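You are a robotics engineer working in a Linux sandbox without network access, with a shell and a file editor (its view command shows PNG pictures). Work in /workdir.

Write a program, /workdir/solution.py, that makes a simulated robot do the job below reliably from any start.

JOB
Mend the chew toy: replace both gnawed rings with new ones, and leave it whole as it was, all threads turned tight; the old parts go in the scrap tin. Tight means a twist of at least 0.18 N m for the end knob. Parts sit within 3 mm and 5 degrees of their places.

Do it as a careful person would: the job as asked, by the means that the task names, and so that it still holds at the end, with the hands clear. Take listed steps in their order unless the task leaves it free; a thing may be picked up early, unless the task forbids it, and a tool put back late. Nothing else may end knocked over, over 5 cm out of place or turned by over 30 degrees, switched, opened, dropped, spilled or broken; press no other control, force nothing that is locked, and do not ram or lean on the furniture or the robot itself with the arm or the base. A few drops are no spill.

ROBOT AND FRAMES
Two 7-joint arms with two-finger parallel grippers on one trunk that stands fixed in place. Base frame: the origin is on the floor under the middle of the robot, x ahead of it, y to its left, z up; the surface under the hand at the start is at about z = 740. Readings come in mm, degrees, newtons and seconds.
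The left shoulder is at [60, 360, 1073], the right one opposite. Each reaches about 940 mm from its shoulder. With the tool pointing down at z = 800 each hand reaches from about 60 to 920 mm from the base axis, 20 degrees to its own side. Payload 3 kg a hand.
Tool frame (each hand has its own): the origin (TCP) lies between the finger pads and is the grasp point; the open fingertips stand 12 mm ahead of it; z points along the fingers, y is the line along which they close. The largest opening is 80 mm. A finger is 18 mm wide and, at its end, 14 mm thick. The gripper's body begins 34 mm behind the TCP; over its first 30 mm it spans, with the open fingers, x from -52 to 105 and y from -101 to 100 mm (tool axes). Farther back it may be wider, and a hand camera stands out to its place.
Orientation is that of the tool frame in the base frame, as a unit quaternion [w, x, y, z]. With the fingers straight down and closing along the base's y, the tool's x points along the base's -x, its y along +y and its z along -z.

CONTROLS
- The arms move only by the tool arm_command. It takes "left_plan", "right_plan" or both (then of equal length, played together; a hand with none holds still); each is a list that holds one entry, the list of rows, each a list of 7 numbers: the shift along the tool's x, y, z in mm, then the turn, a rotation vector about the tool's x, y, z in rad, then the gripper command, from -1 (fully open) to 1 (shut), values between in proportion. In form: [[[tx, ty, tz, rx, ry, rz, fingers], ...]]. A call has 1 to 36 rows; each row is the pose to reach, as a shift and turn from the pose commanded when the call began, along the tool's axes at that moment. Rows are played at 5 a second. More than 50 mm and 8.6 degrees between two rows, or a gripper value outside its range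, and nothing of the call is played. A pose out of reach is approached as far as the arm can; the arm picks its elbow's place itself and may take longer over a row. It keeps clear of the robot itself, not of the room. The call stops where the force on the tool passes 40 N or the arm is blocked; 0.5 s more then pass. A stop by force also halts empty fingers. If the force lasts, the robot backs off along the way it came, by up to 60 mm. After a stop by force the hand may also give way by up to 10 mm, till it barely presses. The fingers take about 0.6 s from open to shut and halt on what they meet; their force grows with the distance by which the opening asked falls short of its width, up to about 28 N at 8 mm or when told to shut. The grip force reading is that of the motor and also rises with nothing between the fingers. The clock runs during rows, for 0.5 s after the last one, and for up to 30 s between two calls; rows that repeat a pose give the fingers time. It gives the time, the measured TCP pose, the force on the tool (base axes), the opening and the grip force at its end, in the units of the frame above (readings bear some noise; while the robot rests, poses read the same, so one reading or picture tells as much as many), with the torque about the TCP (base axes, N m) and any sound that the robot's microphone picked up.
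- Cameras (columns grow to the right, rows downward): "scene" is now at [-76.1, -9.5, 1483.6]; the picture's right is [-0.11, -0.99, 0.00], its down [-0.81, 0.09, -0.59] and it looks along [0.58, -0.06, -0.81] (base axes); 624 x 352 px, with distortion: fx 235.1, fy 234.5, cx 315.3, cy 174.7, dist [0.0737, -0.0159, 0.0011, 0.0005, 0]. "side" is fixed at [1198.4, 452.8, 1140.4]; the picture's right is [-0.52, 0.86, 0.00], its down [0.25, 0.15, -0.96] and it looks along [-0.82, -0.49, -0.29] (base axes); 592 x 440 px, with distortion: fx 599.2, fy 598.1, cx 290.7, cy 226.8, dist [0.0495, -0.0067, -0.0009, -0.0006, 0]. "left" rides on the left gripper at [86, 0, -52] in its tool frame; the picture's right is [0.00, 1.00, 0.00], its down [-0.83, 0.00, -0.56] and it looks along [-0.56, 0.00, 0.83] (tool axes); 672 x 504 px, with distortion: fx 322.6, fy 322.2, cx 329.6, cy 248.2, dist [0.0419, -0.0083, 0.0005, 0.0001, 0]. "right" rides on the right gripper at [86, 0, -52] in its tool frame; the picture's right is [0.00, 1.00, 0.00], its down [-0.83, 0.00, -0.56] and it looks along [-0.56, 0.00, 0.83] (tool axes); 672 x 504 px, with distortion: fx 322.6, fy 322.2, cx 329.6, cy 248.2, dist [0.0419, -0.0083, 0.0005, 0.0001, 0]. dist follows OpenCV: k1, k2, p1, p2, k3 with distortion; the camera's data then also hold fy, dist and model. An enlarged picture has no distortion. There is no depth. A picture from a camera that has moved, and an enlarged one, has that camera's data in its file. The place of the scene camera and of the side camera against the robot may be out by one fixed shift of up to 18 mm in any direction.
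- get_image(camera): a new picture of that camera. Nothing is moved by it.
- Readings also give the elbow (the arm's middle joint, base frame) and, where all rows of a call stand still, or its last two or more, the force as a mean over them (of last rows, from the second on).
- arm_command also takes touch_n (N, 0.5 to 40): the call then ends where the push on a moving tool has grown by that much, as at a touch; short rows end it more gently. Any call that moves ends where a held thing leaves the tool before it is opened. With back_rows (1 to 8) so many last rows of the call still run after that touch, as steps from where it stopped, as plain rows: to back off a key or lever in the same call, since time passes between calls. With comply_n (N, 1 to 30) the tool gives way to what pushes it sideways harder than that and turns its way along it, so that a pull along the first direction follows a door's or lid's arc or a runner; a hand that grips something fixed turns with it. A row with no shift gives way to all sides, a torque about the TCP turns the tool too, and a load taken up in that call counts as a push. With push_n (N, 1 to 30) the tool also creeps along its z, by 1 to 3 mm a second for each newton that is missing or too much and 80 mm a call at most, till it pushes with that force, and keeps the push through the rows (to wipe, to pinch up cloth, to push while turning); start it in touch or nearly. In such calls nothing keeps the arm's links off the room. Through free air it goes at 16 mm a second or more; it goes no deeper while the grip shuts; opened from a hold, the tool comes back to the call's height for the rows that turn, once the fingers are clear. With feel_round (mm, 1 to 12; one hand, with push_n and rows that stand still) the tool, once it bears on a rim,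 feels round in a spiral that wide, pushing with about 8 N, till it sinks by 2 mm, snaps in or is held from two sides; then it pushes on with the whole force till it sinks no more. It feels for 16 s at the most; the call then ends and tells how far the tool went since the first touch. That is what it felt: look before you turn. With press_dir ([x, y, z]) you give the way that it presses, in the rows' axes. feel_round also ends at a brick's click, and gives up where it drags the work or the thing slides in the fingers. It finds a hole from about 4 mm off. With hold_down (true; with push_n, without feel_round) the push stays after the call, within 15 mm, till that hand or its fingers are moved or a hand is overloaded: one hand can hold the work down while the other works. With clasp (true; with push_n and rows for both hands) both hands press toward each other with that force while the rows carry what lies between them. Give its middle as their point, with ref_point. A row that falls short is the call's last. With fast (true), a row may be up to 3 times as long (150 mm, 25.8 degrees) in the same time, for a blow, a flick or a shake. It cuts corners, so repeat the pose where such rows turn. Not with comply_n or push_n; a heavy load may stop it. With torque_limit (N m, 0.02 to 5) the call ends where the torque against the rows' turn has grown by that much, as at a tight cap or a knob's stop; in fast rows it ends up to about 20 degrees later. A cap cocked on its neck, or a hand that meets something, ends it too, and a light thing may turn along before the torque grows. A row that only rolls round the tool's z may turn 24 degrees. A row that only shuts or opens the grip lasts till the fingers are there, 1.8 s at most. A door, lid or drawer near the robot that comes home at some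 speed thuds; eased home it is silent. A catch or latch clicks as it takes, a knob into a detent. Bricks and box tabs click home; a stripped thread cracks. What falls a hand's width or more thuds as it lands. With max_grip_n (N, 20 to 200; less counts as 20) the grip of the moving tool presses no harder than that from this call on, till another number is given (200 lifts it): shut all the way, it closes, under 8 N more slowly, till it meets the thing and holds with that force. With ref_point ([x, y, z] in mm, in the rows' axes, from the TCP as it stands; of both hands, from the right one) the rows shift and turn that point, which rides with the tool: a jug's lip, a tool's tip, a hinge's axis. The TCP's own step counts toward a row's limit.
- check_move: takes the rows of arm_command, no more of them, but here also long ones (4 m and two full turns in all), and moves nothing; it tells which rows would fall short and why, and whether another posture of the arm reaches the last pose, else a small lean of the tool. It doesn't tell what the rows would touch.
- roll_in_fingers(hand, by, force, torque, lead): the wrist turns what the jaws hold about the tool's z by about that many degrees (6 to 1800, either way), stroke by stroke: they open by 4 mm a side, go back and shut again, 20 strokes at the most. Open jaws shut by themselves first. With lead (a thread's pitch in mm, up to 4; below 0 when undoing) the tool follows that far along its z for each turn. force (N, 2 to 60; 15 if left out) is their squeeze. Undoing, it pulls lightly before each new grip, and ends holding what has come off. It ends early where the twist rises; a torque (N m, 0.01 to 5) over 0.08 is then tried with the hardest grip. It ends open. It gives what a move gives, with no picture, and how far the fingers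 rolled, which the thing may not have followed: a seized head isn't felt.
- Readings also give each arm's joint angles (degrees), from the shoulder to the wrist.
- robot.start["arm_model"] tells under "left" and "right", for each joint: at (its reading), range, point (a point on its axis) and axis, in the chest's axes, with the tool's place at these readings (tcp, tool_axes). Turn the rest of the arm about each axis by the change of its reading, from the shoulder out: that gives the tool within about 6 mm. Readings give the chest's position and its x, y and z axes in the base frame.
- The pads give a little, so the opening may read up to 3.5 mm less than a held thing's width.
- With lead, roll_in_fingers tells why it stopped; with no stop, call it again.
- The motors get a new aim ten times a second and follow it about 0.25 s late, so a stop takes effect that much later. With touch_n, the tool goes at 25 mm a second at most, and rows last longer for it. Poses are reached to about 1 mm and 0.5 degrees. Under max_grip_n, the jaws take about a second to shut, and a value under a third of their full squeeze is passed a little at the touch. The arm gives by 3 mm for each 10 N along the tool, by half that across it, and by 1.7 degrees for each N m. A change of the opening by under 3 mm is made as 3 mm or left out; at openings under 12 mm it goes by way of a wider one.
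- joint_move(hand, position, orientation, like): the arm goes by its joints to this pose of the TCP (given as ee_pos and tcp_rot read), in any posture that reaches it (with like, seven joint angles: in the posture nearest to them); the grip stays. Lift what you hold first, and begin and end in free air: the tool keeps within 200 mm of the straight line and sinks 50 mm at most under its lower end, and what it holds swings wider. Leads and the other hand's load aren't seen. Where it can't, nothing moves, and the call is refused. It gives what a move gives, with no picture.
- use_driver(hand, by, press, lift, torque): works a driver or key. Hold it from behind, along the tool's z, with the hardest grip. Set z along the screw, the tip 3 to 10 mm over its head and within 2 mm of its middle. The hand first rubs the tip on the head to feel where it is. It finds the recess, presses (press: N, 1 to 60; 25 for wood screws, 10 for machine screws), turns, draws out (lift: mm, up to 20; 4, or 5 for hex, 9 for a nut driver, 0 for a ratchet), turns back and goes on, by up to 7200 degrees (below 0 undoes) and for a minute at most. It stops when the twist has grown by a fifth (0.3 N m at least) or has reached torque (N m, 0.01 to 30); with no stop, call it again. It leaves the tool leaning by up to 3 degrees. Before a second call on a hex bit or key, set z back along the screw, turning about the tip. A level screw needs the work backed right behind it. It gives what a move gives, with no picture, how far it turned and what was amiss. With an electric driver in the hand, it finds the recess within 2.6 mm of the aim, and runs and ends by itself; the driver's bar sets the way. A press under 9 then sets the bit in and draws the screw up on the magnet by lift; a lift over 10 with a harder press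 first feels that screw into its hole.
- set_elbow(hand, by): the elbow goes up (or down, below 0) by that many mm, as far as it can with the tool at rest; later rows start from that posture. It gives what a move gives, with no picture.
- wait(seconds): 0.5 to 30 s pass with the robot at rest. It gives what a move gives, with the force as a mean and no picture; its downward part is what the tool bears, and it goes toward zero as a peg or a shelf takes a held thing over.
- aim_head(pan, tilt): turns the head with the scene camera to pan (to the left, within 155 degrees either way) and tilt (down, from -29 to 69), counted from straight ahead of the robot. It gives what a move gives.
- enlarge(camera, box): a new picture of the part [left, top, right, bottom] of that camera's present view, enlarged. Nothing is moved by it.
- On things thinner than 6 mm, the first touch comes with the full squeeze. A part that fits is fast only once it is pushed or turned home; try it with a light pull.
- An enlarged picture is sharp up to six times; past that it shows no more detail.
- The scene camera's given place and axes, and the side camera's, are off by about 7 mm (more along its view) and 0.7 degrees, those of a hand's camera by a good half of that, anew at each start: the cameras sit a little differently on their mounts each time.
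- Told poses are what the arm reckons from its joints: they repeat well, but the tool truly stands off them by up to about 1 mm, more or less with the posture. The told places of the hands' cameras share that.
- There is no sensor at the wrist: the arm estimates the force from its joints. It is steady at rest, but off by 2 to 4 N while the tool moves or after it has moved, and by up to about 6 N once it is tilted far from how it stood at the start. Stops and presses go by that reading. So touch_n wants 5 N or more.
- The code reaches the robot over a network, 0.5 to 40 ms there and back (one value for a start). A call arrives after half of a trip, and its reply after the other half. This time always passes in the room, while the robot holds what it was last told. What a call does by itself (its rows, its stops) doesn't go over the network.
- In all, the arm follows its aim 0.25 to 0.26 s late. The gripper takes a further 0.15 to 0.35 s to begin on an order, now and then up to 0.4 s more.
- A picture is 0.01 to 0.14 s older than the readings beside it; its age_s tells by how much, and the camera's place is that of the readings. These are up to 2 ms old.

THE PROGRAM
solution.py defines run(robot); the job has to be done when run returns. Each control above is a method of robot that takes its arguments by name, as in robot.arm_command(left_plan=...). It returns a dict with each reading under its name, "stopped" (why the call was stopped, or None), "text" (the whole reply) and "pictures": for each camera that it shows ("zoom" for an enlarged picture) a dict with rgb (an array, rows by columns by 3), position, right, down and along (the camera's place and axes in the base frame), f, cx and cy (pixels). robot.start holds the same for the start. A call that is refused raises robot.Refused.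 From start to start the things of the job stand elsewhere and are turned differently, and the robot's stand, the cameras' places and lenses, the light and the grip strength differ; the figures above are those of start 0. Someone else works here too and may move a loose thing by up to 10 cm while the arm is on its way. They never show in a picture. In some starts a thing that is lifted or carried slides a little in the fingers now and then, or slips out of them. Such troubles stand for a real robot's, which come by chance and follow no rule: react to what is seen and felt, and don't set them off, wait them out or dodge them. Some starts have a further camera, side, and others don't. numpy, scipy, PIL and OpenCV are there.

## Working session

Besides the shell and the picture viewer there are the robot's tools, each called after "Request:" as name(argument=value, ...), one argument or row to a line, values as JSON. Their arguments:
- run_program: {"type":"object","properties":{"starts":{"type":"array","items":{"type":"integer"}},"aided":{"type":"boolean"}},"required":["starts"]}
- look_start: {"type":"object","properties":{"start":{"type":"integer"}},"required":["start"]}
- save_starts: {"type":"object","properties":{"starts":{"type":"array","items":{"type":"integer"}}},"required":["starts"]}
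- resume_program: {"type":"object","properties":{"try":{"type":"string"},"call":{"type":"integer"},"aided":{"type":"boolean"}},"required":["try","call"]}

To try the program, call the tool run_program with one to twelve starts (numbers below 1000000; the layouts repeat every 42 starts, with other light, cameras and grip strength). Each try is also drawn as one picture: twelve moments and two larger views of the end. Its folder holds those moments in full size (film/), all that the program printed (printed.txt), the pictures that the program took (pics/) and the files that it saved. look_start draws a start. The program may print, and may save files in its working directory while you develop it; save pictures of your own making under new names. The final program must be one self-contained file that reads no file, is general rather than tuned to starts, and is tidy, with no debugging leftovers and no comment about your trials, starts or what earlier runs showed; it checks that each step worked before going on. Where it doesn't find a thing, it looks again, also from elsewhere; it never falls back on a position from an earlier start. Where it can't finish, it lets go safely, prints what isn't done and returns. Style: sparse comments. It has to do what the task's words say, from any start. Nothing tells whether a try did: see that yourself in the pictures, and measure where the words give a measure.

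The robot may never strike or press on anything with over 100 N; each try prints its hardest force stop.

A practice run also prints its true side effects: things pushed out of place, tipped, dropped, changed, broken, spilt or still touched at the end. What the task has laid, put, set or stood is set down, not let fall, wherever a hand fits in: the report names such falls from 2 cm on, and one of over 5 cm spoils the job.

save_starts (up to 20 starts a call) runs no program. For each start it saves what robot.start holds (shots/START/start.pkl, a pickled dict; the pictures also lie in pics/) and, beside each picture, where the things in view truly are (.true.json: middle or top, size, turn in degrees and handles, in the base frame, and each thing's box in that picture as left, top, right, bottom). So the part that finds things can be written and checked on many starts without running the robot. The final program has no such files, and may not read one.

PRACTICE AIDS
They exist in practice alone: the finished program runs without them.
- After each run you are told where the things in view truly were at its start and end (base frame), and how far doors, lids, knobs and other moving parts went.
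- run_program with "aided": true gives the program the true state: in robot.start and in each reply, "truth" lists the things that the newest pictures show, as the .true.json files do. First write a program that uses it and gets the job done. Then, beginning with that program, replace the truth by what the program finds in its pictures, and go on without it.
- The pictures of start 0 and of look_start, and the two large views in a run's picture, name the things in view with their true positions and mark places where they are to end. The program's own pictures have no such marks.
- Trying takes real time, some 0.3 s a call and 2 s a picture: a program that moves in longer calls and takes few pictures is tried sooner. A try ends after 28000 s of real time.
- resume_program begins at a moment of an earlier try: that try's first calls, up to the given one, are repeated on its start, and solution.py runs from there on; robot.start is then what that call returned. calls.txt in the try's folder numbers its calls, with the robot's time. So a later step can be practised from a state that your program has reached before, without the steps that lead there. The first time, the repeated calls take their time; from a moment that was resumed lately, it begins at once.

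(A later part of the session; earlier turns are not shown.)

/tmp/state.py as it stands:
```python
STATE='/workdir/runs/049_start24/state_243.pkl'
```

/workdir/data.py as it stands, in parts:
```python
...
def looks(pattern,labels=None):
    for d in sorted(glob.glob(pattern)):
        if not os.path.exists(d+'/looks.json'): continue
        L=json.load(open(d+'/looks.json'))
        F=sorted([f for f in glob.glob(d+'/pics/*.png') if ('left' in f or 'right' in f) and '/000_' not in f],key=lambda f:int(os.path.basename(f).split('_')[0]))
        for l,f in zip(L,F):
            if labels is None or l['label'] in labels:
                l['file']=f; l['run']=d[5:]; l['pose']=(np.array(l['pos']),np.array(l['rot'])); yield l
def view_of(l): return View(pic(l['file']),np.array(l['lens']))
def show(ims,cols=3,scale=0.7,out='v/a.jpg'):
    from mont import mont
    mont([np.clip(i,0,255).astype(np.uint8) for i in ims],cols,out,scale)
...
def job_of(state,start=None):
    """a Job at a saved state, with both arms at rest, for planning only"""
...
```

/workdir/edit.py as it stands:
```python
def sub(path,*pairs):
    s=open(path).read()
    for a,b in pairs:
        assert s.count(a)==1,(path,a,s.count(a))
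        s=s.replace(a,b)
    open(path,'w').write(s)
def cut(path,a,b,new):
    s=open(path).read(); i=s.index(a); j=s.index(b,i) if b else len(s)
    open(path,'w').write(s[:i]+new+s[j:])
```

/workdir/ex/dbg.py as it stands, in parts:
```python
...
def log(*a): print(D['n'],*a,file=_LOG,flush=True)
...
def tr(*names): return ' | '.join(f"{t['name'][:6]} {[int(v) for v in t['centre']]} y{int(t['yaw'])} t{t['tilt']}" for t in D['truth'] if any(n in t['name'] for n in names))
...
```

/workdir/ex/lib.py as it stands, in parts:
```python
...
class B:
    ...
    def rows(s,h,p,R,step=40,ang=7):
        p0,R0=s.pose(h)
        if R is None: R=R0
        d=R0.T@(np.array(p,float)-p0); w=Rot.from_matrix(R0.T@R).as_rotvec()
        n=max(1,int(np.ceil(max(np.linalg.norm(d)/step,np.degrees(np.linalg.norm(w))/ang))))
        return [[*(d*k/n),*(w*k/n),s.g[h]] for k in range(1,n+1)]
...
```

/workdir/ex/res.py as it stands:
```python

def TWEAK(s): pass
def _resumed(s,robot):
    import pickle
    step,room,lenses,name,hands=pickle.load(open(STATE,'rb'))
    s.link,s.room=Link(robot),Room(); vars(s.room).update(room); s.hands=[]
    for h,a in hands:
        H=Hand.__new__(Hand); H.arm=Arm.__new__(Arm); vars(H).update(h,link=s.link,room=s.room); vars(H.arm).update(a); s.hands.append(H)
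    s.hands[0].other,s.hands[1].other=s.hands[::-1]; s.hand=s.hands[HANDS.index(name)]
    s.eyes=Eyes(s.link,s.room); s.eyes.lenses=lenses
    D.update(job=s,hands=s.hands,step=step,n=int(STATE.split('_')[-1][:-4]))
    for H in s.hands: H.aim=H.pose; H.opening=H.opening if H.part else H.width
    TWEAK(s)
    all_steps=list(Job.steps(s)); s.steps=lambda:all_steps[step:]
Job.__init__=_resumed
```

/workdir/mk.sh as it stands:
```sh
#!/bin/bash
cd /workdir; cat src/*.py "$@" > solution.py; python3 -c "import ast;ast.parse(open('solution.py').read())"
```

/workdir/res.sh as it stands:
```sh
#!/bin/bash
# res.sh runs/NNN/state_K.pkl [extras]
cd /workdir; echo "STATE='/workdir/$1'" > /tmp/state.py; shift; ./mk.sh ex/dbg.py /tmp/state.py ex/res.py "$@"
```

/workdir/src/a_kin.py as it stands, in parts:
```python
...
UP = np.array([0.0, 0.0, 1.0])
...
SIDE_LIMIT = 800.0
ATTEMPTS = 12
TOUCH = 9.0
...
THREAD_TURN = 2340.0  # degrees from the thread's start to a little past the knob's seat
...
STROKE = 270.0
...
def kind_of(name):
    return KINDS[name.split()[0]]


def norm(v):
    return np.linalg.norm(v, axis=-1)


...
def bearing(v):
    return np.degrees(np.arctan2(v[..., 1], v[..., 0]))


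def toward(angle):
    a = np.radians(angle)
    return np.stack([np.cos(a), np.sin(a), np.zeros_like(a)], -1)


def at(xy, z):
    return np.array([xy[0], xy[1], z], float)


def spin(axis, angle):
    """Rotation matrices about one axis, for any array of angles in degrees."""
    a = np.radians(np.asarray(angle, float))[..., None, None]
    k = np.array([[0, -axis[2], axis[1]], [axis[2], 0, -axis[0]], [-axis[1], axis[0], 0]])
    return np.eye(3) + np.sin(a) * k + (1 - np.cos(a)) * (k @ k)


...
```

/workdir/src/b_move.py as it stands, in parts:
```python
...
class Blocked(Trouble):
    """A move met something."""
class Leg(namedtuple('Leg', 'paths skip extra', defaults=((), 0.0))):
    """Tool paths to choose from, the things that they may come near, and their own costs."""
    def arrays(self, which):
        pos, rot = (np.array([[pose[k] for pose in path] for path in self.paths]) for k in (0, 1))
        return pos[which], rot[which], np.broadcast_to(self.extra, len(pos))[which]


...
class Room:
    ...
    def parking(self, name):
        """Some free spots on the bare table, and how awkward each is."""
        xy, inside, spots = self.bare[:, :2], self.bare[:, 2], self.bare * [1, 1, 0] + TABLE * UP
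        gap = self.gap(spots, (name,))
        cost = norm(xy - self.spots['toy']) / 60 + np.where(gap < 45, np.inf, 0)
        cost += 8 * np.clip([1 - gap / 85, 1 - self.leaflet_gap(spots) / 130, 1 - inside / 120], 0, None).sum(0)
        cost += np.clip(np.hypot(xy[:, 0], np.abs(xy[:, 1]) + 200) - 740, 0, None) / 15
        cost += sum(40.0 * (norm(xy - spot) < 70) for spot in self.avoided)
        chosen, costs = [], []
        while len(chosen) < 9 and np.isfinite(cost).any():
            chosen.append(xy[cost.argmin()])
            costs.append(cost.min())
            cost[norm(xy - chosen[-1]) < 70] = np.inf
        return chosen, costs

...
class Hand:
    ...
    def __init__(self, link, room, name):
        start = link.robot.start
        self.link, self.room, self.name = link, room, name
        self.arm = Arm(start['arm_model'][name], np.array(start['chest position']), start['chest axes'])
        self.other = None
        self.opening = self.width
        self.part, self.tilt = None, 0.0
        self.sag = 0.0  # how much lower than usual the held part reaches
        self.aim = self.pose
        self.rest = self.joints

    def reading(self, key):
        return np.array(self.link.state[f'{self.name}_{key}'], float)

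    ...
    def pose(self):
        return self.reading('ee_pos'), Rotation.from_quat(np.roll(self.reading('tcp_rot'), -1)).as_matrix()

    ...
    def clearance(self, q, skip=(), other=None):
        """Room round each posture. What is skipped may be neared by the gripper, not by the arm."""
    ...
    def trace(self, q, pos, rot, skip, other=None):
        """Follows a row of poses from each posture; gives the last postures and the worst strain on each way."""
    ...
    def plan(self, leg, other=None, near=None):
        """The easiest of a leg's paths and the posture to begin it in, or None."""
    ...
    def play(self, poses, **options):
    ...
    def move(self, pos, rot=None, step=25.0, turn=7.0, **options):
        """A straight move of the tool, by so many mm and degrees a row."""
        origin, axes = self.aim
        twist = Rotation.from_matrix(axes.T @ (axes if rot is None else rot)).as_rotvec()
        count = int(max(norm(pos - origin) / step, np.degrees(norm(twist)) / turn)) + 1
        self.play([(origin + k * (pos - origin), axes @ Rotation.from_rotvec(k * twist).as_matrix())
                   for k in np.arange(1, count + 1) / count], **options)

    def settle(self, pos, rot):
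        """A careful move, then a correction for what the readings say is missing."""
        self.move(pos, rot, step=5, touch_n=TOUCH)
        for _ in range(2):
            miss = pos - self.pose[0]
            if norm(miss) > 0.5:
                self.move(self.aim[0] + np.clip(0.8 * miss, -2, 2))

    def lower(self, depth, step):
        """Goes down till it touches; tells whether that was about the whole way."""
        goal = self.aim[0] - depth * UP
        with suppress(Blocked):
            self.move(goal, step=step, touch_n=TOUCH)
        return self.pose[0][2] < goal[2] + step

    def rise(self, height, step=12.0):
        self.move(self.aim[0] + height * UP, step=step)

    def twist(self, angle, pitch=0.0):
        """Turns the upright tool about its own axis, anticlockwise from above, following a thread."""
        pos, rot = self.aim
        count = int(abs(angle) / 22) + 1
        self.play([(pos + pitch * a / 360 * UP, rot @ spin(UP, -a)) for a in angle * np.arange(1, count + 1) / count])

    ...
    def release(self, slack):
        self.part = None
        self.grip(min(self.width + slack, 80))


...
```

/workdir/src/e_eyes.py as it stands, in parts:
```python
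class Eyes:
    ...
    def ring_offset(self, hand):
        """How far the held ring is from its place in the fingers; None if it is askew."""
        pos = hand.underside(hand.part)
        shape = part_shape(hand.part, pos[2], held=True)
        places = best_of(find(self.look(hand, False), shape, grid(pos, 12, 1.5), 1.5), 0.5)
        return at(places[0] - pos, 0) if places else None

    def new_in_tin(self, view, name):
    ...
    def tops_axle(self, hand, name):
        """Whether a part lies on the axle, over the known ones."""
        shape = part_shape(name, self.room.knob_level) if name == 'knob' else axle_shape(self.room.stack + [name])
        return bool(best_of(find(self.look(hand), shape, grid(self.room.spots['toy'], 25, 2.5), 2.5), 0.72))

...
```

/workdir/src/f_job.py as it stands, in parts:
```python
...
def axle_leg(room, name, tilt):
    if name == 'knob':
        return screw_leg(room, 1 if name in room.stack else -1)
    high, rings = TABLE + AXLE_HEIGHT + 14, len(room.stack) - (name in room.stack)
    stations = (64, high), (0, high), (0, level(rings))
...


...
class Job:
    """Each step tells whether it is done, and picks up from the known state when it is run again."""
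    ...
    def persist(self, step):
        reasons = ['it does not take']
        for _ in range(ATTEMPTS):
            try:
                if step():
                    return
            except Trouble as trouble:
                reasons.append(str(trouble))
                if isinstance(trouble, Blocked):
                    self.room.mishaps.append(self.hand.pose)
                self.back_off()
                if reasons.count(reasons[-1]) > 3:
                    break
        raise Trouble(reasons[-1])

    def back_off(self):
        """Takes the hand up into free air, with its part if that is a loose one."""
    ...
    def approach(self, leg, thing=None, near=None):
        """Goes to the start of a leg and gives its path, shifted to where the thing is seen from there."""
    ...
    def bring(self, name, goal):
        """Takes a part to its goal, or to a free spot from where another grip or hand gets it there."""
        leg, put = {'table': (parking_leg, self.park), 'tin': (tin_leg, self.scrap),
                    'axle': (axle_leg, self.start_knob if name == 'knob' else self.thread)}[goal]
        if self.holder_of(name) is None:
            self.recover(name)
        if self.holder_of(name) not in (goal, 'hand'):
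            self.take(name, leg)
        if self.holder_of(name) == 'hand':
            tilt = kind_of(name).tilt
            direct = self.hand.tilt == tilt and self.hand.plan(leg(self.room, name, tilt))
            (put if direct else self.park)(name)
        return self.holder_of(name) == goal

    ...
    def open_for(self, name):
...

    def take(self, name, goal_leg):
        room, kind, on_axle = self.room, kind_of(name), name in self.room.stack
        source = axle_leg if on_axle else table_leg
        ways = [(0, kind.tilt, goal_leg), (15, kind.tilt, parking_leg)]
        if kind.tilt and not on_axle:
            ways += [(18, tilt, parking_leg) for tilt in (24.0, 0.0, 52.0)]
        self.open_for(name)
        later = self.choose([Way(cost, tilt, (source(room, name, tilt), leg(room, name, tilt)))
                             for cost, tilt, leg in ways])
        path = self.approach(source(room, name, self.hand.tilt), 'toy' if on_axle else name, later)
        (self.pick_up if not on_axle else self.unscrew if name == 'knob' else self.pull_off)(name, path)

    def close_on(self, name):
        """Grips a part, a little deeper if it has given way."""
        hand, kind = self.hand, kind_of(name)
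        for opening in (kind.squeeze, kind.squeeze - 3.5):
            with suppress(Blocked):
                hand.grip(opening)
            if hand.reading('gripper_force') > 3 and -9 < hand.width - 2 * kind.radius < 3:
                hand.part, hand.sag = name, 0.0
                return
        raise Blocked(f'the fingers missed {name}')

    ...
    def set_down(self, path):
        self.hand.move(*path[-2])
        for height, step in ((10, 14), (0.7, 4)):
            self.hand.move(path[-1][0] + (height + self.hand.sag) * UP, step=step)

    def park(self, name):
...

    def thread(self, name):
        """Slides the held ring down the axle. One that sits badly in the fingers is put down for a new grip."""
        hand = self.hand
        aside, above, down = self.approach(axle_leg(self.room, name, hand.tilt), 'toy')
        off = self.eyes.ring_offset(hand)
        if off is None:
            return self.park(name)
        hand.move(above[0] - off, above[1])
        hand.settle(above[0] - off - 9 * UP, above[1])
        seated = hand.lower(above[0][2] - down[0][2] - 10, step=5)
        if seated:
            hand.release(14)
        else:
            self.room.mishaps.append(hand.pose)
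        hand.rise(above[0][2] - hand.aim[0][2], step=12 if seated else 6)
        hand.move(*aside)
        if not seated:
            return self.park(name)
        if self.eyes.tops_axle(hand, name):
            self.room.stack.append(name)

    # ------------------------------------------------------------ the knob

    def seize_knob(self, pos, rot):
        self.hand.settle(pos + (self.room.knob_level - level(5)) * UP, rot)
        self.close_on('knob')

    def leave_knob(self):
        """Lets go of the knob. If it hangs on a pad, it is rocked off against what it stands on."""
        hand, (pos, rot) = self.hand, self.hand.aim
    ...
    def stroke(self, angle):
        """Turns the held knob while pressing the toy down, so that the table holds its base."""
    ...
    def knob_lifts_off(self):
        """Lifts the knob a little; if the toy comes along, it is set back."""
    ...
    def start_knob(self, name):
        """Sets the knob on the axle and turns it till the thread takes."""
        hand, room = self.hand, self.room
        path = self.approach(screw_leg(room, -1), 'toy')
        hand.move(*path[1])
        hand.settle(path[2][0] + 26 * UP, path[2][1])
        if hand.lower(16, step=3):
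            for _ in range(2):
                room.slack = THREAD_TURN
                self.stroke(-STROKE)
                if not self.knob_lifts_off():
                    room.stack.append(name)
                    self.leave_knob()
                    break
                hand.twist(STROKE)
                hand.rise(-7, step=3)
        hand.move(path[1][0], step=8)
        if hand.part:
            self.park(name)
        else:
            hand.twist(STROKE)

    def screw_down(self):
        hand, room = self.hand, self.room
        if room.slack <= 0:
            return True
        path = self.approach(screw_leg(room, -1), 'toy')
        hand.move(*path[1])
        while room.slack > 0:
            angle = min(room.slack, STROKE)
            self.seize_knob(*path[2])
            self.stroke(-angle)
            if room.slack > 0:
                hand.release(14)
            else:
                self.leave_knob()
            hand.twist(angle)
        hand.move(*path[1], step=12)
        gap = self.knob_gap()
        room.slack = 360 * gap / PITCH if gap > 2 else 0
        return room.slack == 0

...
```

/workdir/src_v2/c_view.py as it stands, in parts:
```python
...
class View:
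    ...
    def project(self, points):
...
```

```bash
cd /workdir && cat runs/050*/log.txt | cut -c1-700
```

```text
243 0 [663.1  35.8 875.1] [ 2.2 -0.4  0.8] [0.28, 0.42, 0.59] 40.9 10.4 
244 !  # arm_command | stopped in row 7 (right hand): the force on the tool changed by as much as was asked; the commanded pose now lies on the row's line, as far along as the tool got | []
244       lowered False [  1.1  -0.3 -18.9] [0. 0. 0.]
244 lowered False [664.2  35.5 856.2] [ 1.5 -0.6  0.3] [0.04, 0.3, 0.61] 41.0 10.8 chew t [663, 37, 797] y164 t0 | new tr [663, 37, 846] y-82 t1 | new tr [663, 37, 791] y-96 t0
244 _contact_force: [1.5, -0.6, 0.3] / right_ft_torque: [0.04, 0.3, 0.61] / right_gripper_width: 41.0 / right_gripper_force: 10.8 / right_joint angles: [40.9, 46.5, -20.4, 89.9, 77.9, 61.4, 56.6] / right_elbow: [291.9, -197.0, 1234.9] / right joints allow a turn about the tool's z of: [60.0, -270.0] / chest position: [0.0, 0.0, 1073.0] / chest axes: [[1.0, 0.0, -0.0001], [0.0, 1.0, 0.0], [0.0001, 0.0, 1.0]] / head pan, tilt: [0.6, 50.3] / stopped in row 7 (right hand): the force on the tool changed by as much as was asked; the commanded pose now lies on the row's line, as far along as the tool got
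245 up [662.8  35.8 875.9] [ 2.5 -1.2 -1. ] [0.26, 0.31, 0.5] 40.9 10.7 chew t [662, 37, 797] y164 t0 | new tr [661, 38, 865] y-82 t1 | new tr [662, 37, 791] y-96 t0
246 F [662.9  35.7 871.5] [ 2.6 -0.5 -0.3] [0.23, 0.37, 0.69] 40.9 10.3 chew t [662, 37, 797] y164 t0 | new tr [661, 38, 861] y-82 t1 | new tr [662, 37, 791] y-96 t0
247 F [663.   36.2 868.1] [ 3.9 -0.2  0.1] [0.22, 0.35, 0.81] 40.9 10.0 chew t [662, 37, 797] y164 t0 | new tr [662, 38, 858] y-82 t1 | new tr [662, 37, 791] y-96 t0
248 F [663.   36.2 864.3] [ 2.9 -0.2  0.2] [0.25, 0.34, 0.75] 40.9 10.4 chew t [662, 37, 797] y164 t0 | new tr [662, 38, 854] y-82 t1 | new tr [662, 37, 791] y-96 t0
249 F [662.8  36.1 860.7] [ 2.2 -0.4  0. ] [0.3, 0.3, 0.63] 40.9 10.4 chew t [662, 37, 797] y164 t0 | new tr [661, 38, 850] y-82 t1 | new tr [662, 37, 791] y-96 t0
250 F [663.   36.5 856.8] [ 2.4 -0.5  0.1] [0.35, 0.3, 0.66] 40.9 10.6 chew t [662, 37, 797] y164 t0 | new tr [661, 38, 846] y-82 t1 | new tr [662, 37, 791] y-96 t0
251 F [663.4  36.6 856.6] [ 0.2 -1.4  7.9] [0.32, 0.33, 0.69] 40.6 9.9 chew t [662, 38, 797] y164 t0 | new tr [662, 38, 846] y-82 t1 | new tr [662, 37, 791] y-96 t0
252 F [663.3  36.5 856.5] [ 0.3 -1.5 13.3] [0.31, 0.36, 0.7] 40.6 10.0 chew t [662, 38, 797] y164 t0 | new tr [662, 38, 846] y-82 t1 | new tr [662, 38, 791] y-96 t0
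253 !  slide treat 2 arm_command [  1.7   1.  -10.5   1. ] [ 1.9  1.  -7.1  2. ]
253 F [663.3  36.3 853.1] [-0.6 -2.  15.9] [0.24, 0.5, 0.79] 40.9 10.4 chew t [662, 38, 797] y164 t0 | new tr [662, 38, 846] y-83 t2 | new tr [662, 38, 791] y-96 t0
254 F [663.2  36.5 842.7] [ 1.  -2.5  6.1] [0.22, 0.36, 0.79] 41.0 10.3 chew t [662, 38, 797] y164 t0 | new tr [662, 38, 835] y-83 t2 | new tr [662, 38, 791] y-96 t0
255 F [662.2  36.4 836.5] [ 3.  -0.5  0.4] [0.14, 0.2, 0.79] 40.9 10.4 chew t [661, 38, 797] y163 t0 | new tr [661, 38, 829] y-83 t2 | new tr [660, 38, 791] y-97 t0
256 F [662.1  36.4 832.7] [ 2.9 -1.4 -0.3] [0.17, 0.2, 0.8] 40.9 10.2 chew t [661, 38, 797] y163 t0 | new tr [661, 38, 826] y-83 t2 | new tr [660, 38, 791] y-97 t0
257 F [662.9  36.9 829.9] [ 2.7 -0.8 -0.1] [0.27, 0.18, 0.8] 40.8 10.2 chew t [661, 39, 797] y162 t0 | new tr [661, 39, 823] y-83 t2 | new tr [661, 39, 791] y-98 t0
258 up [662.7  36.4 875. ] [ 2.7 -1.  -0.2] [0.27, 0.32, 0.51] 40.9 10.5 chew t [661, 39, 797] y162 t0 | new tr [661, 38, 868] y-83 t2 | new tr [661, 38, 791] y-98 t0
259       lowered True [  0.1   0.6 -45.3] [-0.3  1.2  0.6]
259 lowered True [662.8  37.  829.7] [ 1.7 -1.  -0.4] [0.3, 0.21, 0.7] 40.9 10.4 chew t [661, 39, 797] y162 t0 | new tr [661, 39, 823] y-83 t2 | new tr [661, 39, 791] y-98 t0
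262 aside [762.7  37.1 876.1] [ 2.  -1.2  0.4] [0.39, 0.18, 0.54] 40.9 10.6 chew t [661, 39, 797] y161 t0 | new tr [762, 39, 869] y-83 t2 | new tr [661, 38, 791] y-98 t0
263       lowered True [ -0.1  -0.2 -46.6] [-0.5  1.1  0.4]
263 lowered True [762.6  36.9 829.5] [ 1.5 -0.8 -0.4] [0.24, 0.26, 0.58] 40.9 10.3 chew t [661, 39, 797] y161 t0 | new tr [762, 39, 822] y-83 t2 | new tr [661, 38, 791] y-98 t0
```

```bash
cd /workdir && cat > ex/tmp.py <<'E'

def TWEAK(s):
    h=s.hands[1]; h.part='treat 2'; h.opening=39.6; h.tilt=48; p0=h.pose[0]
    def st(w): log(w,h.pose[0],h.reading('contact_force'),h.width,tr('axle','treat'))
    for d in ((0,0),(0,-1),(0,1),(1,0),(-1,0),(0,-2),(1,-1),(2,-1)):
        h.move(p0+at(d,-15),step=3); h.move(h.aim[0]); s.eyes.ring_offset(h); st(d)
        r=h.lower(10,2); st('lowered %s'%r); h.move(p0+at(d,-15),step=3)
    Job.steps=lambda s:[]; Job.withdraw=lambda s:0
E
./res.sh runs/049_start24/state_243.pkl ex/tmp.py
```

```text
(no output)
```

Request:
resume_program(
  try="049_start24",
  call=258,
  aided=true,
)

```text
start 24: the program ran to its end; ended at 404 s after 40 calls; force stops 0; side effects: ct treat1 is still touched; picture: runs/051_start24/film.png
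truly, at the start (base frame, mm): chew toy axle middle [662.0, 37.0, 797.0], turned 153.0 degrees; nub ring middle [662.0, 37.0, 777.0], turned 153.0 degrees; new treat ring middle [844.0, -26.0, 747.0], turned -142.0 degrees; spacer ring middle [662.0, 37.0, 805.0], turned 153.0 degrees; new treat ring middle [561.0, -21.0, 747.0], turned -75.0 degrees; nub ring middle [662.0, 37.0, 833.0], turned 153.0 degrees; end knob middle [662.0, 37.0, 855.0], turned 153.0 degrees; gnawed ring middle [662.0, 37.0, 791.0], turned 153.0 degrees; gnawed ring middle [662.0, 37.0, 819.0], turned 153.0 degrees; scrap top [354.0, 16.0, 744.0], turned -180.0 degrees; leaflet middle [499.0, -240.0, 873.0], turned 176.0 degrees; scrap tin middle [354.0, 16.0, 751.0], turned -180.0 degrees
truly, at the end (base frame, mm): chew toy axle middle [664.0, 37.0, 797.0], turned 162.0 degrees; nub ring middle [663.0, 37.0, 777.0], turned 162.0 degrees; new treat ring middle [664.0, 37.0, 849.0], turned -82.0 degrees; spacer ring middle [663.0, 37.0, 805.0], turned -178.0 degrees; new treat ring middle [664.0, 37.0, 791.0], turned -98.0 degrees; nub ring middle [584.0, 99.0, 747.0], turned -165.0 degrees; end knob middle [493.0, 69.0, 755.0], turned 75.0 degrees; gnawed ring middle [353.0, 45.0, 751.0], turned -135.0 degrees; gnawed ring middle [354.0, -12.0, 751.0], turned 124.0 degrees; scrap top [354.0, 16.0, 744.0], turned -180.0 degrees; leaflet middle [499.0, -240.0, 873.0], turned 176.0 degrees; scrap tin middle [354.0, 16.0, 751.0], turned -180.0 degrees
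The chew toy is mended.
```

```bash
cd /workdir && grep -v "stopped in\|      lowered" runs/051*/log.txt | cut -c1-140; cat > t_a.py <<'E'
exec(open('data.py').read())
ims=[]
for l in looks('runs/051*'):
    v=view_of(l); c=v.project(l['pose'][0]).astype(int); ims.append(cv2.resize(v.rgb[c[1]-100:c[1]+90,c[0]-95:c[0]+95],None,fx=1.6,fy=1.6,interpolation=cv2.INTER_CUBIC))
show(ims,4,1)
E
python3 t_a.py
```

```text
246    held [ 0.5 -0.5  0. ] 0.78 [663.4  38.5 844.1] new tr [663, 37, 850] y-82 t0 | new tr [662, 37, 791] y-96 t0
246 (0, 0) [663.9  35.5 860.3] [ 2.6 -0.3  0.7] 40.9 chew t [663, 37, 797] y164 t0 | new tr [663, 37, 850] y-82 t0 | new tr [662, 37, 791] y
247 lowered False [664.2  35.5 856.9] [ 2.7 -0.5  0.1] 40.9 chew t [663, 37, 797] y164 t0 | new tr [663, 37, 846] y-82 t0 | new tr [663, 37,
251    held [ 0.6 -0.8  0. ] 0.78 [662.   38.4 844.2] new tr [661, 37, 849] y-82 t0 | new tr [662, 37, 791] y-96 t0
251 (0, -1) [662.5  35.4 860.4] [ 3.4 -0.5 -0.2] 40.9 chew t [662, 37, 797] y164 t0 | new tr [661, 37, 849] y-82 t0 | new tr [662, 37, 791] 
252 lowered False [663.1  34.9 856.8] [ 2.2 -1.2  0.8] 40.9 chew t [661, 37, 797] y164 t0 | new tr [661, 37, 846] y-82 t0 | new tr [661, 37,
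256    held [ 0.3 -0.6  0. ] 0.78 [662.4  39.8 844.3] new tr [661, 39, 850] y-82 t0 | new tr [661, 37, 791] y-96 t1
256 (0, 1) [662.9  36.8 860.5] [ 2.1 -1.1  0.4] 40.9 chew t [661, 37, 797] y164 t1 | new tr [661, 39, 850] y-82 t0 | new tr [661, 37, 791] y
257 lowered False [662.8  36.4 856.8] [ 2.3 -0.8  0.2] 40.8 chew t [661, 38, 797] y164 t0 | new tr [661, 38, 846] y-82 t1 | new tr [661, 38,
261    held [ 0.5 -0.8  0. ] 0.76 [663.3  38.9 843.9] new tr [662, 38, 849] y-82 t0 | new tr [662, 38, 791] y-97 t0
261 (1, 0) [663.8  35.9 860.1] [ 2.3 -0.6 -0.1] 40.9 chew t [662, 38, 797] y164 t0 | new tr [662, 38, 849] y-82 t0 | new tr [662, 38, 791] y
262 lowered False [664.   36.2 856.7] [ 2.4 -1.3  0.1] 40.9 chew t [662, 38, 797] y163 t0 | new tr [662, 38, 846] y-82 t0 | new tr [662, 38,
266    held [ 0.5 -0.9  0. ] 0.77 [661.6  39.1 843.8] new tr [661, 38, 849] y-82 t0 | new tr [661, 38, 791] y-97 t1
266 (-1, 0) [662.1  36.1 860. ] [ 2.4 -1.1  0.3] 40.9 chew t [661, 38, 797] y163 t1 | new tr [661, 38, 849] y-82 t0 | new tr [661, 38, 791] 
267 lowered True [662.   35.6 851.1] [ 2.2 -1.1  2.8] 40.8 chew t [660, 37, 797] y163 t0 | new tr [660, 37, 840] y-82 t0 | new tr [660, 37, 
271    held [ 0.1 -0.9  0. ] 0.78 [662.1  36.7 843.6] new tr [661, 36, 849] y-82 t0 | new tr [661, 37, 791] y-97 t0
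271 (0, -2) [662.6  33.7 859.8] [ 1.5 -1.4 -1.3] 40.9 chew t [661, 37, 797] y163 t0 | new tr [661, 36, 849] y-82 t0 | new tr [661, 37, 791] 
272 lowered False [662.7  34.  856.8] [ 1.4 -2.1 -0.5] 40.9 chew t [661, 37, 797] y163 t0 | new tr [661, 36, 846] y-82 t0 | new tr [661, 36,
276    held [ 0.1 -0.9  0. ] 0.78 [663.8  37.4 843.5] new tr [663, 36, 849] y-82 t0 | new tr [662, 36, 791] y-97 t1
276 (1, -1) [664.3  34.4 859.7] [ 0.8 -2.1 -0.9] 40.9 chew t [662, 36, 797] y163 t1 | new tr [663, 36, 849] y-82 t0 | new tr [662, 36, 791] 
277 lowered True [664.   34.5 850.4] [ 2.1 -1.   1.4] 40.9 chew t [662, 36, 797] y163 t0 | new tr [662, 36, 840] y-82 t0 | new tr [662, 36, 
281    held [ 0.4 -1.   0. ] 0.77 [664.8  37.9 843.9] new tr [664, 37, 849] y-82 t0 | new tr [663, 37, 791] y-98 t0
281 (2, -1) [665.3  34.9 860.1] [ 0.5 -1.4 -1.4] 40.9 chew t [663, 37, 797] y162 t0 | new tr [664, 37, 849] y-82 t0 | new tr [663, 37, 791] 
282 lowered True [665.   34.7 849.2] [ 1.6 -1.1 -0.5] 40.9 chew t [664, 37, 797] y162 t0 | new tr [664, 37, 839] y-82 t0 | new tr [664, 37, 
```

View /workdir/v/a.jpg

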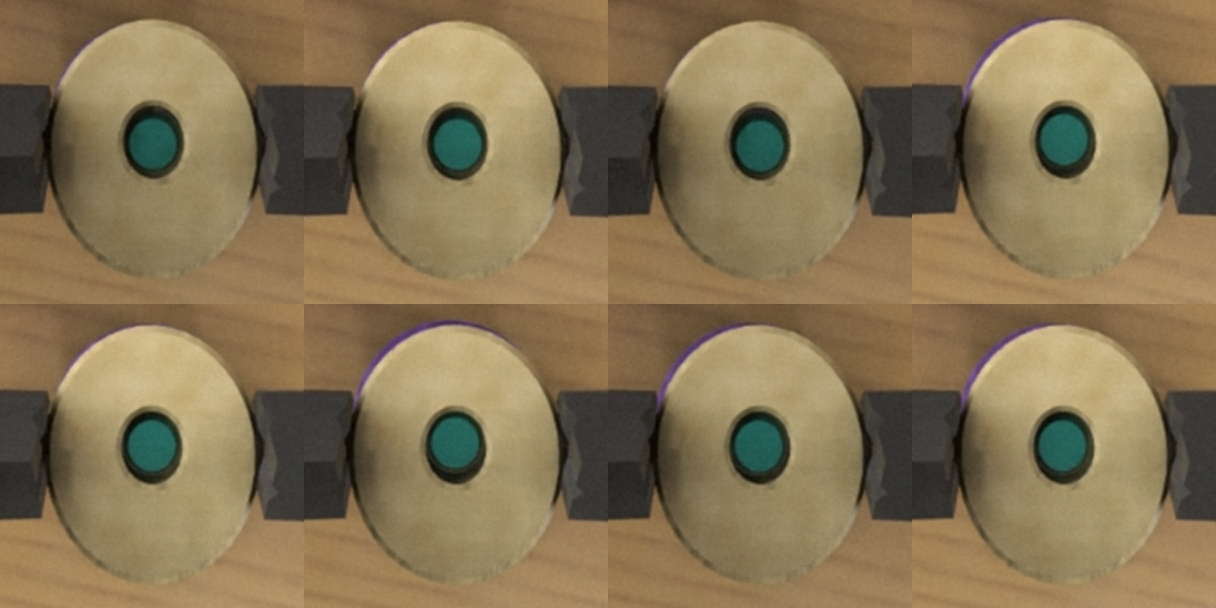

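```bash
cd /workdir && cat > ex/tmp.py <<'E'

def TWEAK(s):
    h=s.hands[1]; h.part='treat 2'; h.opening=39.6; h.tilt=48; p0,R=h.pose
    def st(w): log('>',w,h.pose[0],h.reading('contact_force'),h.width,tr('axle','treat')[:70])
    def wig(kind):
        p=h.aim[0]; k=np.arange(1,13); rows=[]
        for i in k:
            a=np.sin(np.pi*i/2*0.667) if i<12 else 0; c=np.cos(np.pi*i/3) if i<12 else 0
            if kind=='side': rows.append((p+1.3*a*R[:,1]-0.5*i*UP,R))
            if kind=='circle': rows.append((p+1.3*a*R[:,1]+1.3*c*toward(h.heading)-0.5*i*UP,R))
            if kind=='twist': rows.append((p-0.5*i*UP,spin(UP,5*a)@R))
            if kind=='rock': rows.append((p-0.5*i*UP,spin(toward(h.heading),3*a)@R))
        with suppress(Blocked): h.play(rows,touch_n=12)
        return h.lower(5,2)
    for rep in range(4):
      for kind in ('side','circle','twist','rock'):
        for t in range(4):
            h.move(p0,R,step=4); h.move(p0+[0.3*t,-0.5*t,0],R); r=h.lower(26,5)
            if not r: break
        if r: st('no catch'); continue
        r=wig(kind); st((kind,t,bool(r)))
    Job.steps=lambda s:[]; Job.withdraw=lambda s:0
E
./res.sh runs/049_start24/state_243.pkl ex/tmp.py
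```

```text
(no output)
```

Request:
resume_program(
  try="049_start24",
  call=258,
  aided=true,
)

```text
start 24: the program ran to its end; ended at 624 s after 172 calls; force stops 0; side effects: ct treat1 is still touched; picture: runs/052_start24/film.png
truly, at the start (base frame, mm): chew toy axle middle [662.0, 37.0, 797.0], turned 153.0 degrees; nub ring middle [662.0, 37.0, 777.0], turned 153.0 degrees; new treat ring middle [844.0, -26.0, 747.0], turned -142.0 degrees; spacer ring middle [662.0, 37.0, 805.0], turned 153.0 degrees; new treat ring middle [561.0, -21.0, 747.0], turned -75.0 degrees; nub ring middle [662.0, 37.0, 833.0], turned 153.0 degrees; end knob middle [662.0, 37.0, 855.0], turned 153.0 degrees; gnawed ring middle [662.0, 37.0, 791.0], turned 153.0 degrees; gnawed ring middle [662.0, 37.0, 819.0], turned 153.0 degrees; scrap top [354.0, 16.0, 744.0], turned -180.0 degrees; leaflet middle [499.0, -240.0, 873.0], turned 176.0 degrees; scrap tin middle [354.0, 16.0, 751.0], turned -180.0 degrees
truly, at the end (base frame, mm): chew toy axle middle [662.0, 36.0, 797.0], turned 156.0 degrees; nub ring middle [662.0, 36.0, 777.0], turned 156.0 degrees; new treat ring middle [662.0, 35.0, 838.0], turned -85.0 degrees; spacer ring middle [662.0, 36.0, 805.0], turned 176.0 degrees; new treat ring middle [662.0, 36.0, 791.0], turned -104.0 degrees; nub ring middle [584.0, 99.0, 747.0], turned -165.0 degrees; end knob middle [493.0, 69.0, 755.0], turned 75.0 degrees; gnawed ring middle [353.0, 45.0, 751.0], turned -135.0 degrees; gnawed ring middle [354.0, -12.0, 751.0], turned 124.0 degrees; scrap top [354.0, 16.0, 744.0], turned -180.0 degrees; leaflet middle [499.0, -240.0, 873.0], turned 176.0 degrees; scrap tin middle [354.0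, 16.0, 751.0], turned -180.0 degrees
The chew toy is mended.
```

```bash
cd /workdir && grep " > \|slide" runs/052*/log.txt | cut -c1-170
```

```text
248 > ('side', 0, True) [664.1  35.6 851.7] [ 2.6 -1.8  1.2] 40.9 chew t [663, 37, 797] y164 t0 | new tr [663, 37, 841] y-82 t0 | new tr
259 > ('circle', 2, True) [664.4  34.9 845.8] [ 1.2 -1.4  1.2] 40.9 chew t [663, 37, 797] y160 t0 | new tr [663, 37, 835] y-82 t1 | new tr
271 > no catch [663.2  34.2 850.5] [1.6 0.7 2. ] 40.9 chew t [661, 37, 797] y159 t0 | new tr [661, 36, 840] y-82 t1 | new tr
285 > ('rock', 3, True) [663.7  33.6 846.2] [2.1 0.  0.1] 40.8 chew t [662, 36, 797] y156 t0 | new tr [662, 36, 835] y-85 t0 | new tr
297 > no catch [663.8  34.  848.3] [ 1.  -1.4  0.1] 40.8 chew t [662, 37, 797] y157 t0 | new tr [662, 36, 838] y-85 t1 | new tr
302 > ('circle', 0, True) [662.5  35.7 845. ] [ 1.1  0.  -0.2] 40.8 chew t [661, 37, 797] y156 t0 | new tr [661, 38, 835] y-85 t2 | new tr
314 > no catch [663.   35.5 849.5] [ 2.5 -1.  -0.4] 40.8 chew t [661, 37, 797] y156 t0 | new tr [661, 37, 839] y-85 t2 | new tr
319 > ('rock', 0, True) [662.5  36.3 857.9] [ 1.9 -0.9  1. ] 40.8 chew t [661, 38, 797] y156 t0 | new tr [661, 38, 847] y-85 t2 | new tr
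331 > no catch [663.9  33.4 849.2] [ 1.  -0.5 -0.4] 40.8 chew t [662, 36, 797] y156 t0 | new tr [662, 36, 839] y-85 t2 | new tr
343 > no catch [663.8  33.8 849.1] [ 1.5 -1.9  0.2] 40.8 chew t [662, 36, 797] y156 t0 | new tr [662, 36, 839] y-85 t2 | new tr
355 > no catch [664.2  33.8 848.6] [ 1.8 -1.   0.1] 40.8 chew t [662, 36, 797] y156 t0 | new tr [663, 36, 838] y-85 t1 | new tr
367 > no catch [663.7  33.6 849.1] [ 0.7 -1.5 -1.2] 40.7 chew t [662, 36, 797] y156 t0 | new tr [662, 36, 839] y-85 t2 | new tr
379 > no catch [663.9  33.8 849.3] [ 1.4  0.1 -0.7] 40.7 chew t [662, 36, 797] y156 t0 | new tr [662, 36, 839] y-85 t2 | new tr
391 > no catch [664.3  33.1 848.8] [ 1.8 -2.  -0.8] 40.7 chew t [663, 35, 797] y157 t0 | new tr [663, 35, 838] y-85 t2 | new tr
403 > no catch [663.9  34.  848.9] [ 1.6 -0.9 -0.7] 40.7 chew t [662, 36, 797] y156 t0 | new tr [662, 36, 839] y-85 t2 | new tr
415 > no catch [664.   33.3 848.4] [ 1.8 -1.4  0.1] 40.7 chew t [662, 36, 797] y156 t0 | new tr [662, 35, 838] y-85 t2 | new tr
```

```bash
cd /workdir && ls runs/049_start23/*.pkl | tr '\n' ' '; cat > t_l2.py <<'E'
exec(open('data.py').read())
s=job_of('runs/049_start23/state_208.pkl'); room=s.room; name='treat 1'
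print(room.spots,room.leaflet)
s.open_for(name)
for h in s.hands:
    for lg in (table_leg,axle_leg,parking_leg):
      for tilt in (0,24,48,52):
        if lg==axle_leg and tilt!=48: continue
        leg=lg(room,name,tilt)
        p=h.plan(leg,h.other.rest)
        if p:
            pos,rot,_=Leg([p.path]).arrays([0]); q,w=h.trace(p.posture[None],pos,rot,leg.skip)
            print(h.name,lg.__name__,tilt,round(p.cost,1),'heading',round(bearing(p.path[0][1][:,0])),p.path[-1][0].round(),'clear',h.clearance(q,leg.skip))
        else: print(h.name,lg.__name__,tilt,None)
print(room.parking(name))
E
python3 t_l2.py
```

```text
runs/049_start23/state_0.pkl runs/049_start23/state_130.pkl runs/049_start23/state_149.pkl runs/049_start23/state_16.pkl runs/049_start23/state_168.pkl runs/049_start23/state_188.pkl runs/049_start23/state_208.pkl runs/049_start23/state_383.pkl {'toy': array([623.58,  -1.94]), 'treat 1': array([688.47,  64.84]), 'treat 2': array([772.75, -40.82]), 'knob': array([592.02, 116.16]), 'nub 2': array([681.56, 157.51]), 'spacer': array([782.31, 106.29])} [ 640.3  -134.22   11.98]
left table_leg 0 5.0 heading 180 [691.  65. 756.] clear [23.58]
left table_leg 24 5.2 heading 170 [691.  64. 756.] clear [28.89]
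left table_leg 48 30.6 heading -120 [690.  67. 756.] clear [3.71]
left table_leg 52 34.3 heading -120 [690.  67. 756.] clear [1.83]
left axle_leg 48 2.1 heading 50 [622.  -4. 800.] clear [52.11]
left parking_leg 0 9.0 heading 180 [694.  67. 756.] clear [22.69]
left parking_leg 24 10.2 heading -90 [511. 200. 756.] clear [60.94]
left parking_leg 48 10.3 heading -90 [511. 200. 756.] clear [73.9]
left parking_leg 52 10.3 heading -90 [511. 200. 756.] clear [75.66]
right table_leg 0 5.4 heading 180 [691.  65. 756.] clear [23.58]
right table_leg 24 8.3 heading -70 [687.  68. 756.] clear [18.92]
right table_leg 48 49.9 heading -50 [687.  67. 756.] clear [-5.54]
right table_leg 52 55.1 heading -50 [687.  67. 756.] clear [-7.9]
right axle_leg 48 2.5 heading 140 [626.  -4. 800.] clear [46.88]
right parking_leg 0 9.7 heading -90 [691.  70. 756.] clear [21.7]
right parking_leg 24 11.2 heading -60 [510. 199. 756.] clear [61.]
right parking_leg 48 12.8 heading -30 [439. 188. 756.] clear [39.71]
right parking_leg 52 12.8 heading -30 [439. 188. 756.] clear [40.53]
([array([691.47,  66.85]), array([561.47,  46.85]), array([701.47,  -3.15]), array([561.47, -53.15]), array([511.47, 196.85]), array([601.47, 216.85]), array([441.47, 186.85]), array([761.47,  36.85]), array([481.47, -83.15])], [np.float64(3.6466308081282164), np.float64(4.869925004256153), np.float64(5.540361443396915), np.float64(8.221119286595334), np.float64(8.629517684820225), np.float64(9.495605209395125), np.float64(9.510417308385309), np.float64(9.935477338483183), np.float64(10.95771605513404)])
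```

```bash
cd /workdir && python3 - <<'E'
from edit import *
sub('src/b_move.py',('''        cost += sum(40.0 * (norm(xy - spot) < 70) for spot in self.avoided)
        chosen, costs = [], []
        while len(chosen) < 9 and np.isfinite(cost).any():
            chosen.append(xy[cost.argmin()])
            costs.append(cost.min())
''','''        cost += sum(np.clip(4 - norm(xy - spot) / 36, 0, None) for other, spot in self.spots.items() if other != name)
        chosen, costs = [], []
        while len(chosen) < 9 + len(self.avoided) and np.isfinite(cost).any():
            chosen.append(xy[cost.argmin()])
            costs.append(cost.min() + sum(30 * (norm(chosen[-1] - spot) < 50) for spot in self.avoided))
'''),('''        self.sag = 0.0  # how much lower than usual the held part reaches
''','''        self.sag = 0.0  # how much lower than usual the held part reaches
        self.jolted = False
'''),('''    def rise(self, height, step=12.0):''','''    def coax_down(self, z):
        """Lowers to a height, going on in small circles where it catches; tells whether it got there."""
        angles = np.arange(60, 721, 60)
        spiral = 1.3 * toward(angles) * (angles < 720)[:, None] - np.outer(angles / 120, UP)
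        for _ in range(2):
            if self.lower(self.aim[0][2] - z, step=5):
                return True
            pos, rot = self.aim
            with suppress(Blocked):
                self.play([(pos + shift, rot) for shift in spiral], touch_n=TOUCH + 3)
        return self.lower(self.aim[0][2] - z, step=5)

    def rise(self, height, step=12.0):'''))
sub('src/a_kin.py',('ATTEMPTS = 12','ATTEMPTS = 16'))
sub('src/f_job.py',('''                    self.room.mishaps.append(self.hand.pose)
                self.back_off()''','''                    self.room.mishaps.append(self.hand.pose)
                    self.hand.jolted = True
                self.back_off()'''),
('''            tilt = kind_of(name).tilt
            direct = self.hand.tilt == tilt and self.hand.plan(leg(self.room, name, tilt))
''','''            hand, tilt = self.hand, kind_of(name).tilt
            direct = hand.tilt == tilt and not hand.jolted and hand.plan(leg(self.room, name, tilt))
'''),
('''        if kind.tilt and not on_axle:
            ways += [(18, tilt, parking_leg) for tilt in (24.0, 0.0, 52.0)]
''','''        if kind.tilt and not on_axle:
            ways += [(18, tilt, parking_leg) for tilt in (24.0, 0.0, 52.0)]
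            room.avoided.append(room.spots[name])
'''),
("hand.part, hand.sag = name, 0.0","hand.part, hand.sag, hand.jolted = name, 0.0, False"),
('''        self.hand.move(*path[-2])
        for height, step in ((10, 14), (0.7, 4)):
            self.hand.move(path[-1][0] + (height + self.hand.sag) * UP, step=step)
''','''        """Lowers the held part by touch, since it may have slid down in the fingers."""
        hand, z = self.hand, path[-1][0][2] + self.hand.sag + 0.7
        hand.move(*path[-2])
        hand.lower(hand.aim[0][2] - z, step=5)
        if hand.pose[0][2] > z + 0.5 * kind_of(hand.part).height + 10:
            raise Blocked(f'something is in the way of {hand.part}')
'''))
cut('src/f_job.py','''    def thread(self, name):''','''    # ------------------------------------------------------------ the knob''','''    def thread(self, name):
        hand = self.hand
        aside, (pos, rot), down = self.approach(axle_leg(self.room, name, hand.tilt), 'toy')
        pos = pos - self.eyes.ring_offset(hand)
        hand.move(pos, rot)
        hand.settle(pos - 9 * UP, rot)
        if not hand.coax_down(down[0][2] + 1):
            raise Blocked(f'{name} does not go down the axle')
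        hand.release(14)
        hand.rise(pos[2] - hand.aim[0][2])
        hand.move(*aside)
        if self.eyes.tops_axle(hand, name):
            self.room.stack.append(name)

''')
cut('src/f_job.py','''        if hand.lower(16, step=3):''','''    def screw_down(self):''','''        if not hand.lower(16, step=3):
            raise Blocked('the knob does not go onto the axle')
        for _ in range(2):
            room.slack = THREAD_TURN
            self.stroke(-STROKE)
            if not self.knob_lifts_off():
                room.stack.append(name)
                self.leave_knob()
                hand.move(path[1][0], step=8)
                hand.twist(STROKE)
                return
            hand.twist(STROKE)
            hand.rise(-7, step=3)
        raise Blocked('the thread does not take')

''')
sub('src/e_eyes.py',('''in the fingers; None if it is askew."""''','''in the fingers."""'''),
('''        return at(places[0] - pos, 0) if places else None
''','''        if not places:
            raise Blocked(f'{hand.part} is askew in the fingers')
        return at(places[0] - pos, 0)
'''))
E
./mk.sh ex/dbg.py
```

```text
(no output)
```

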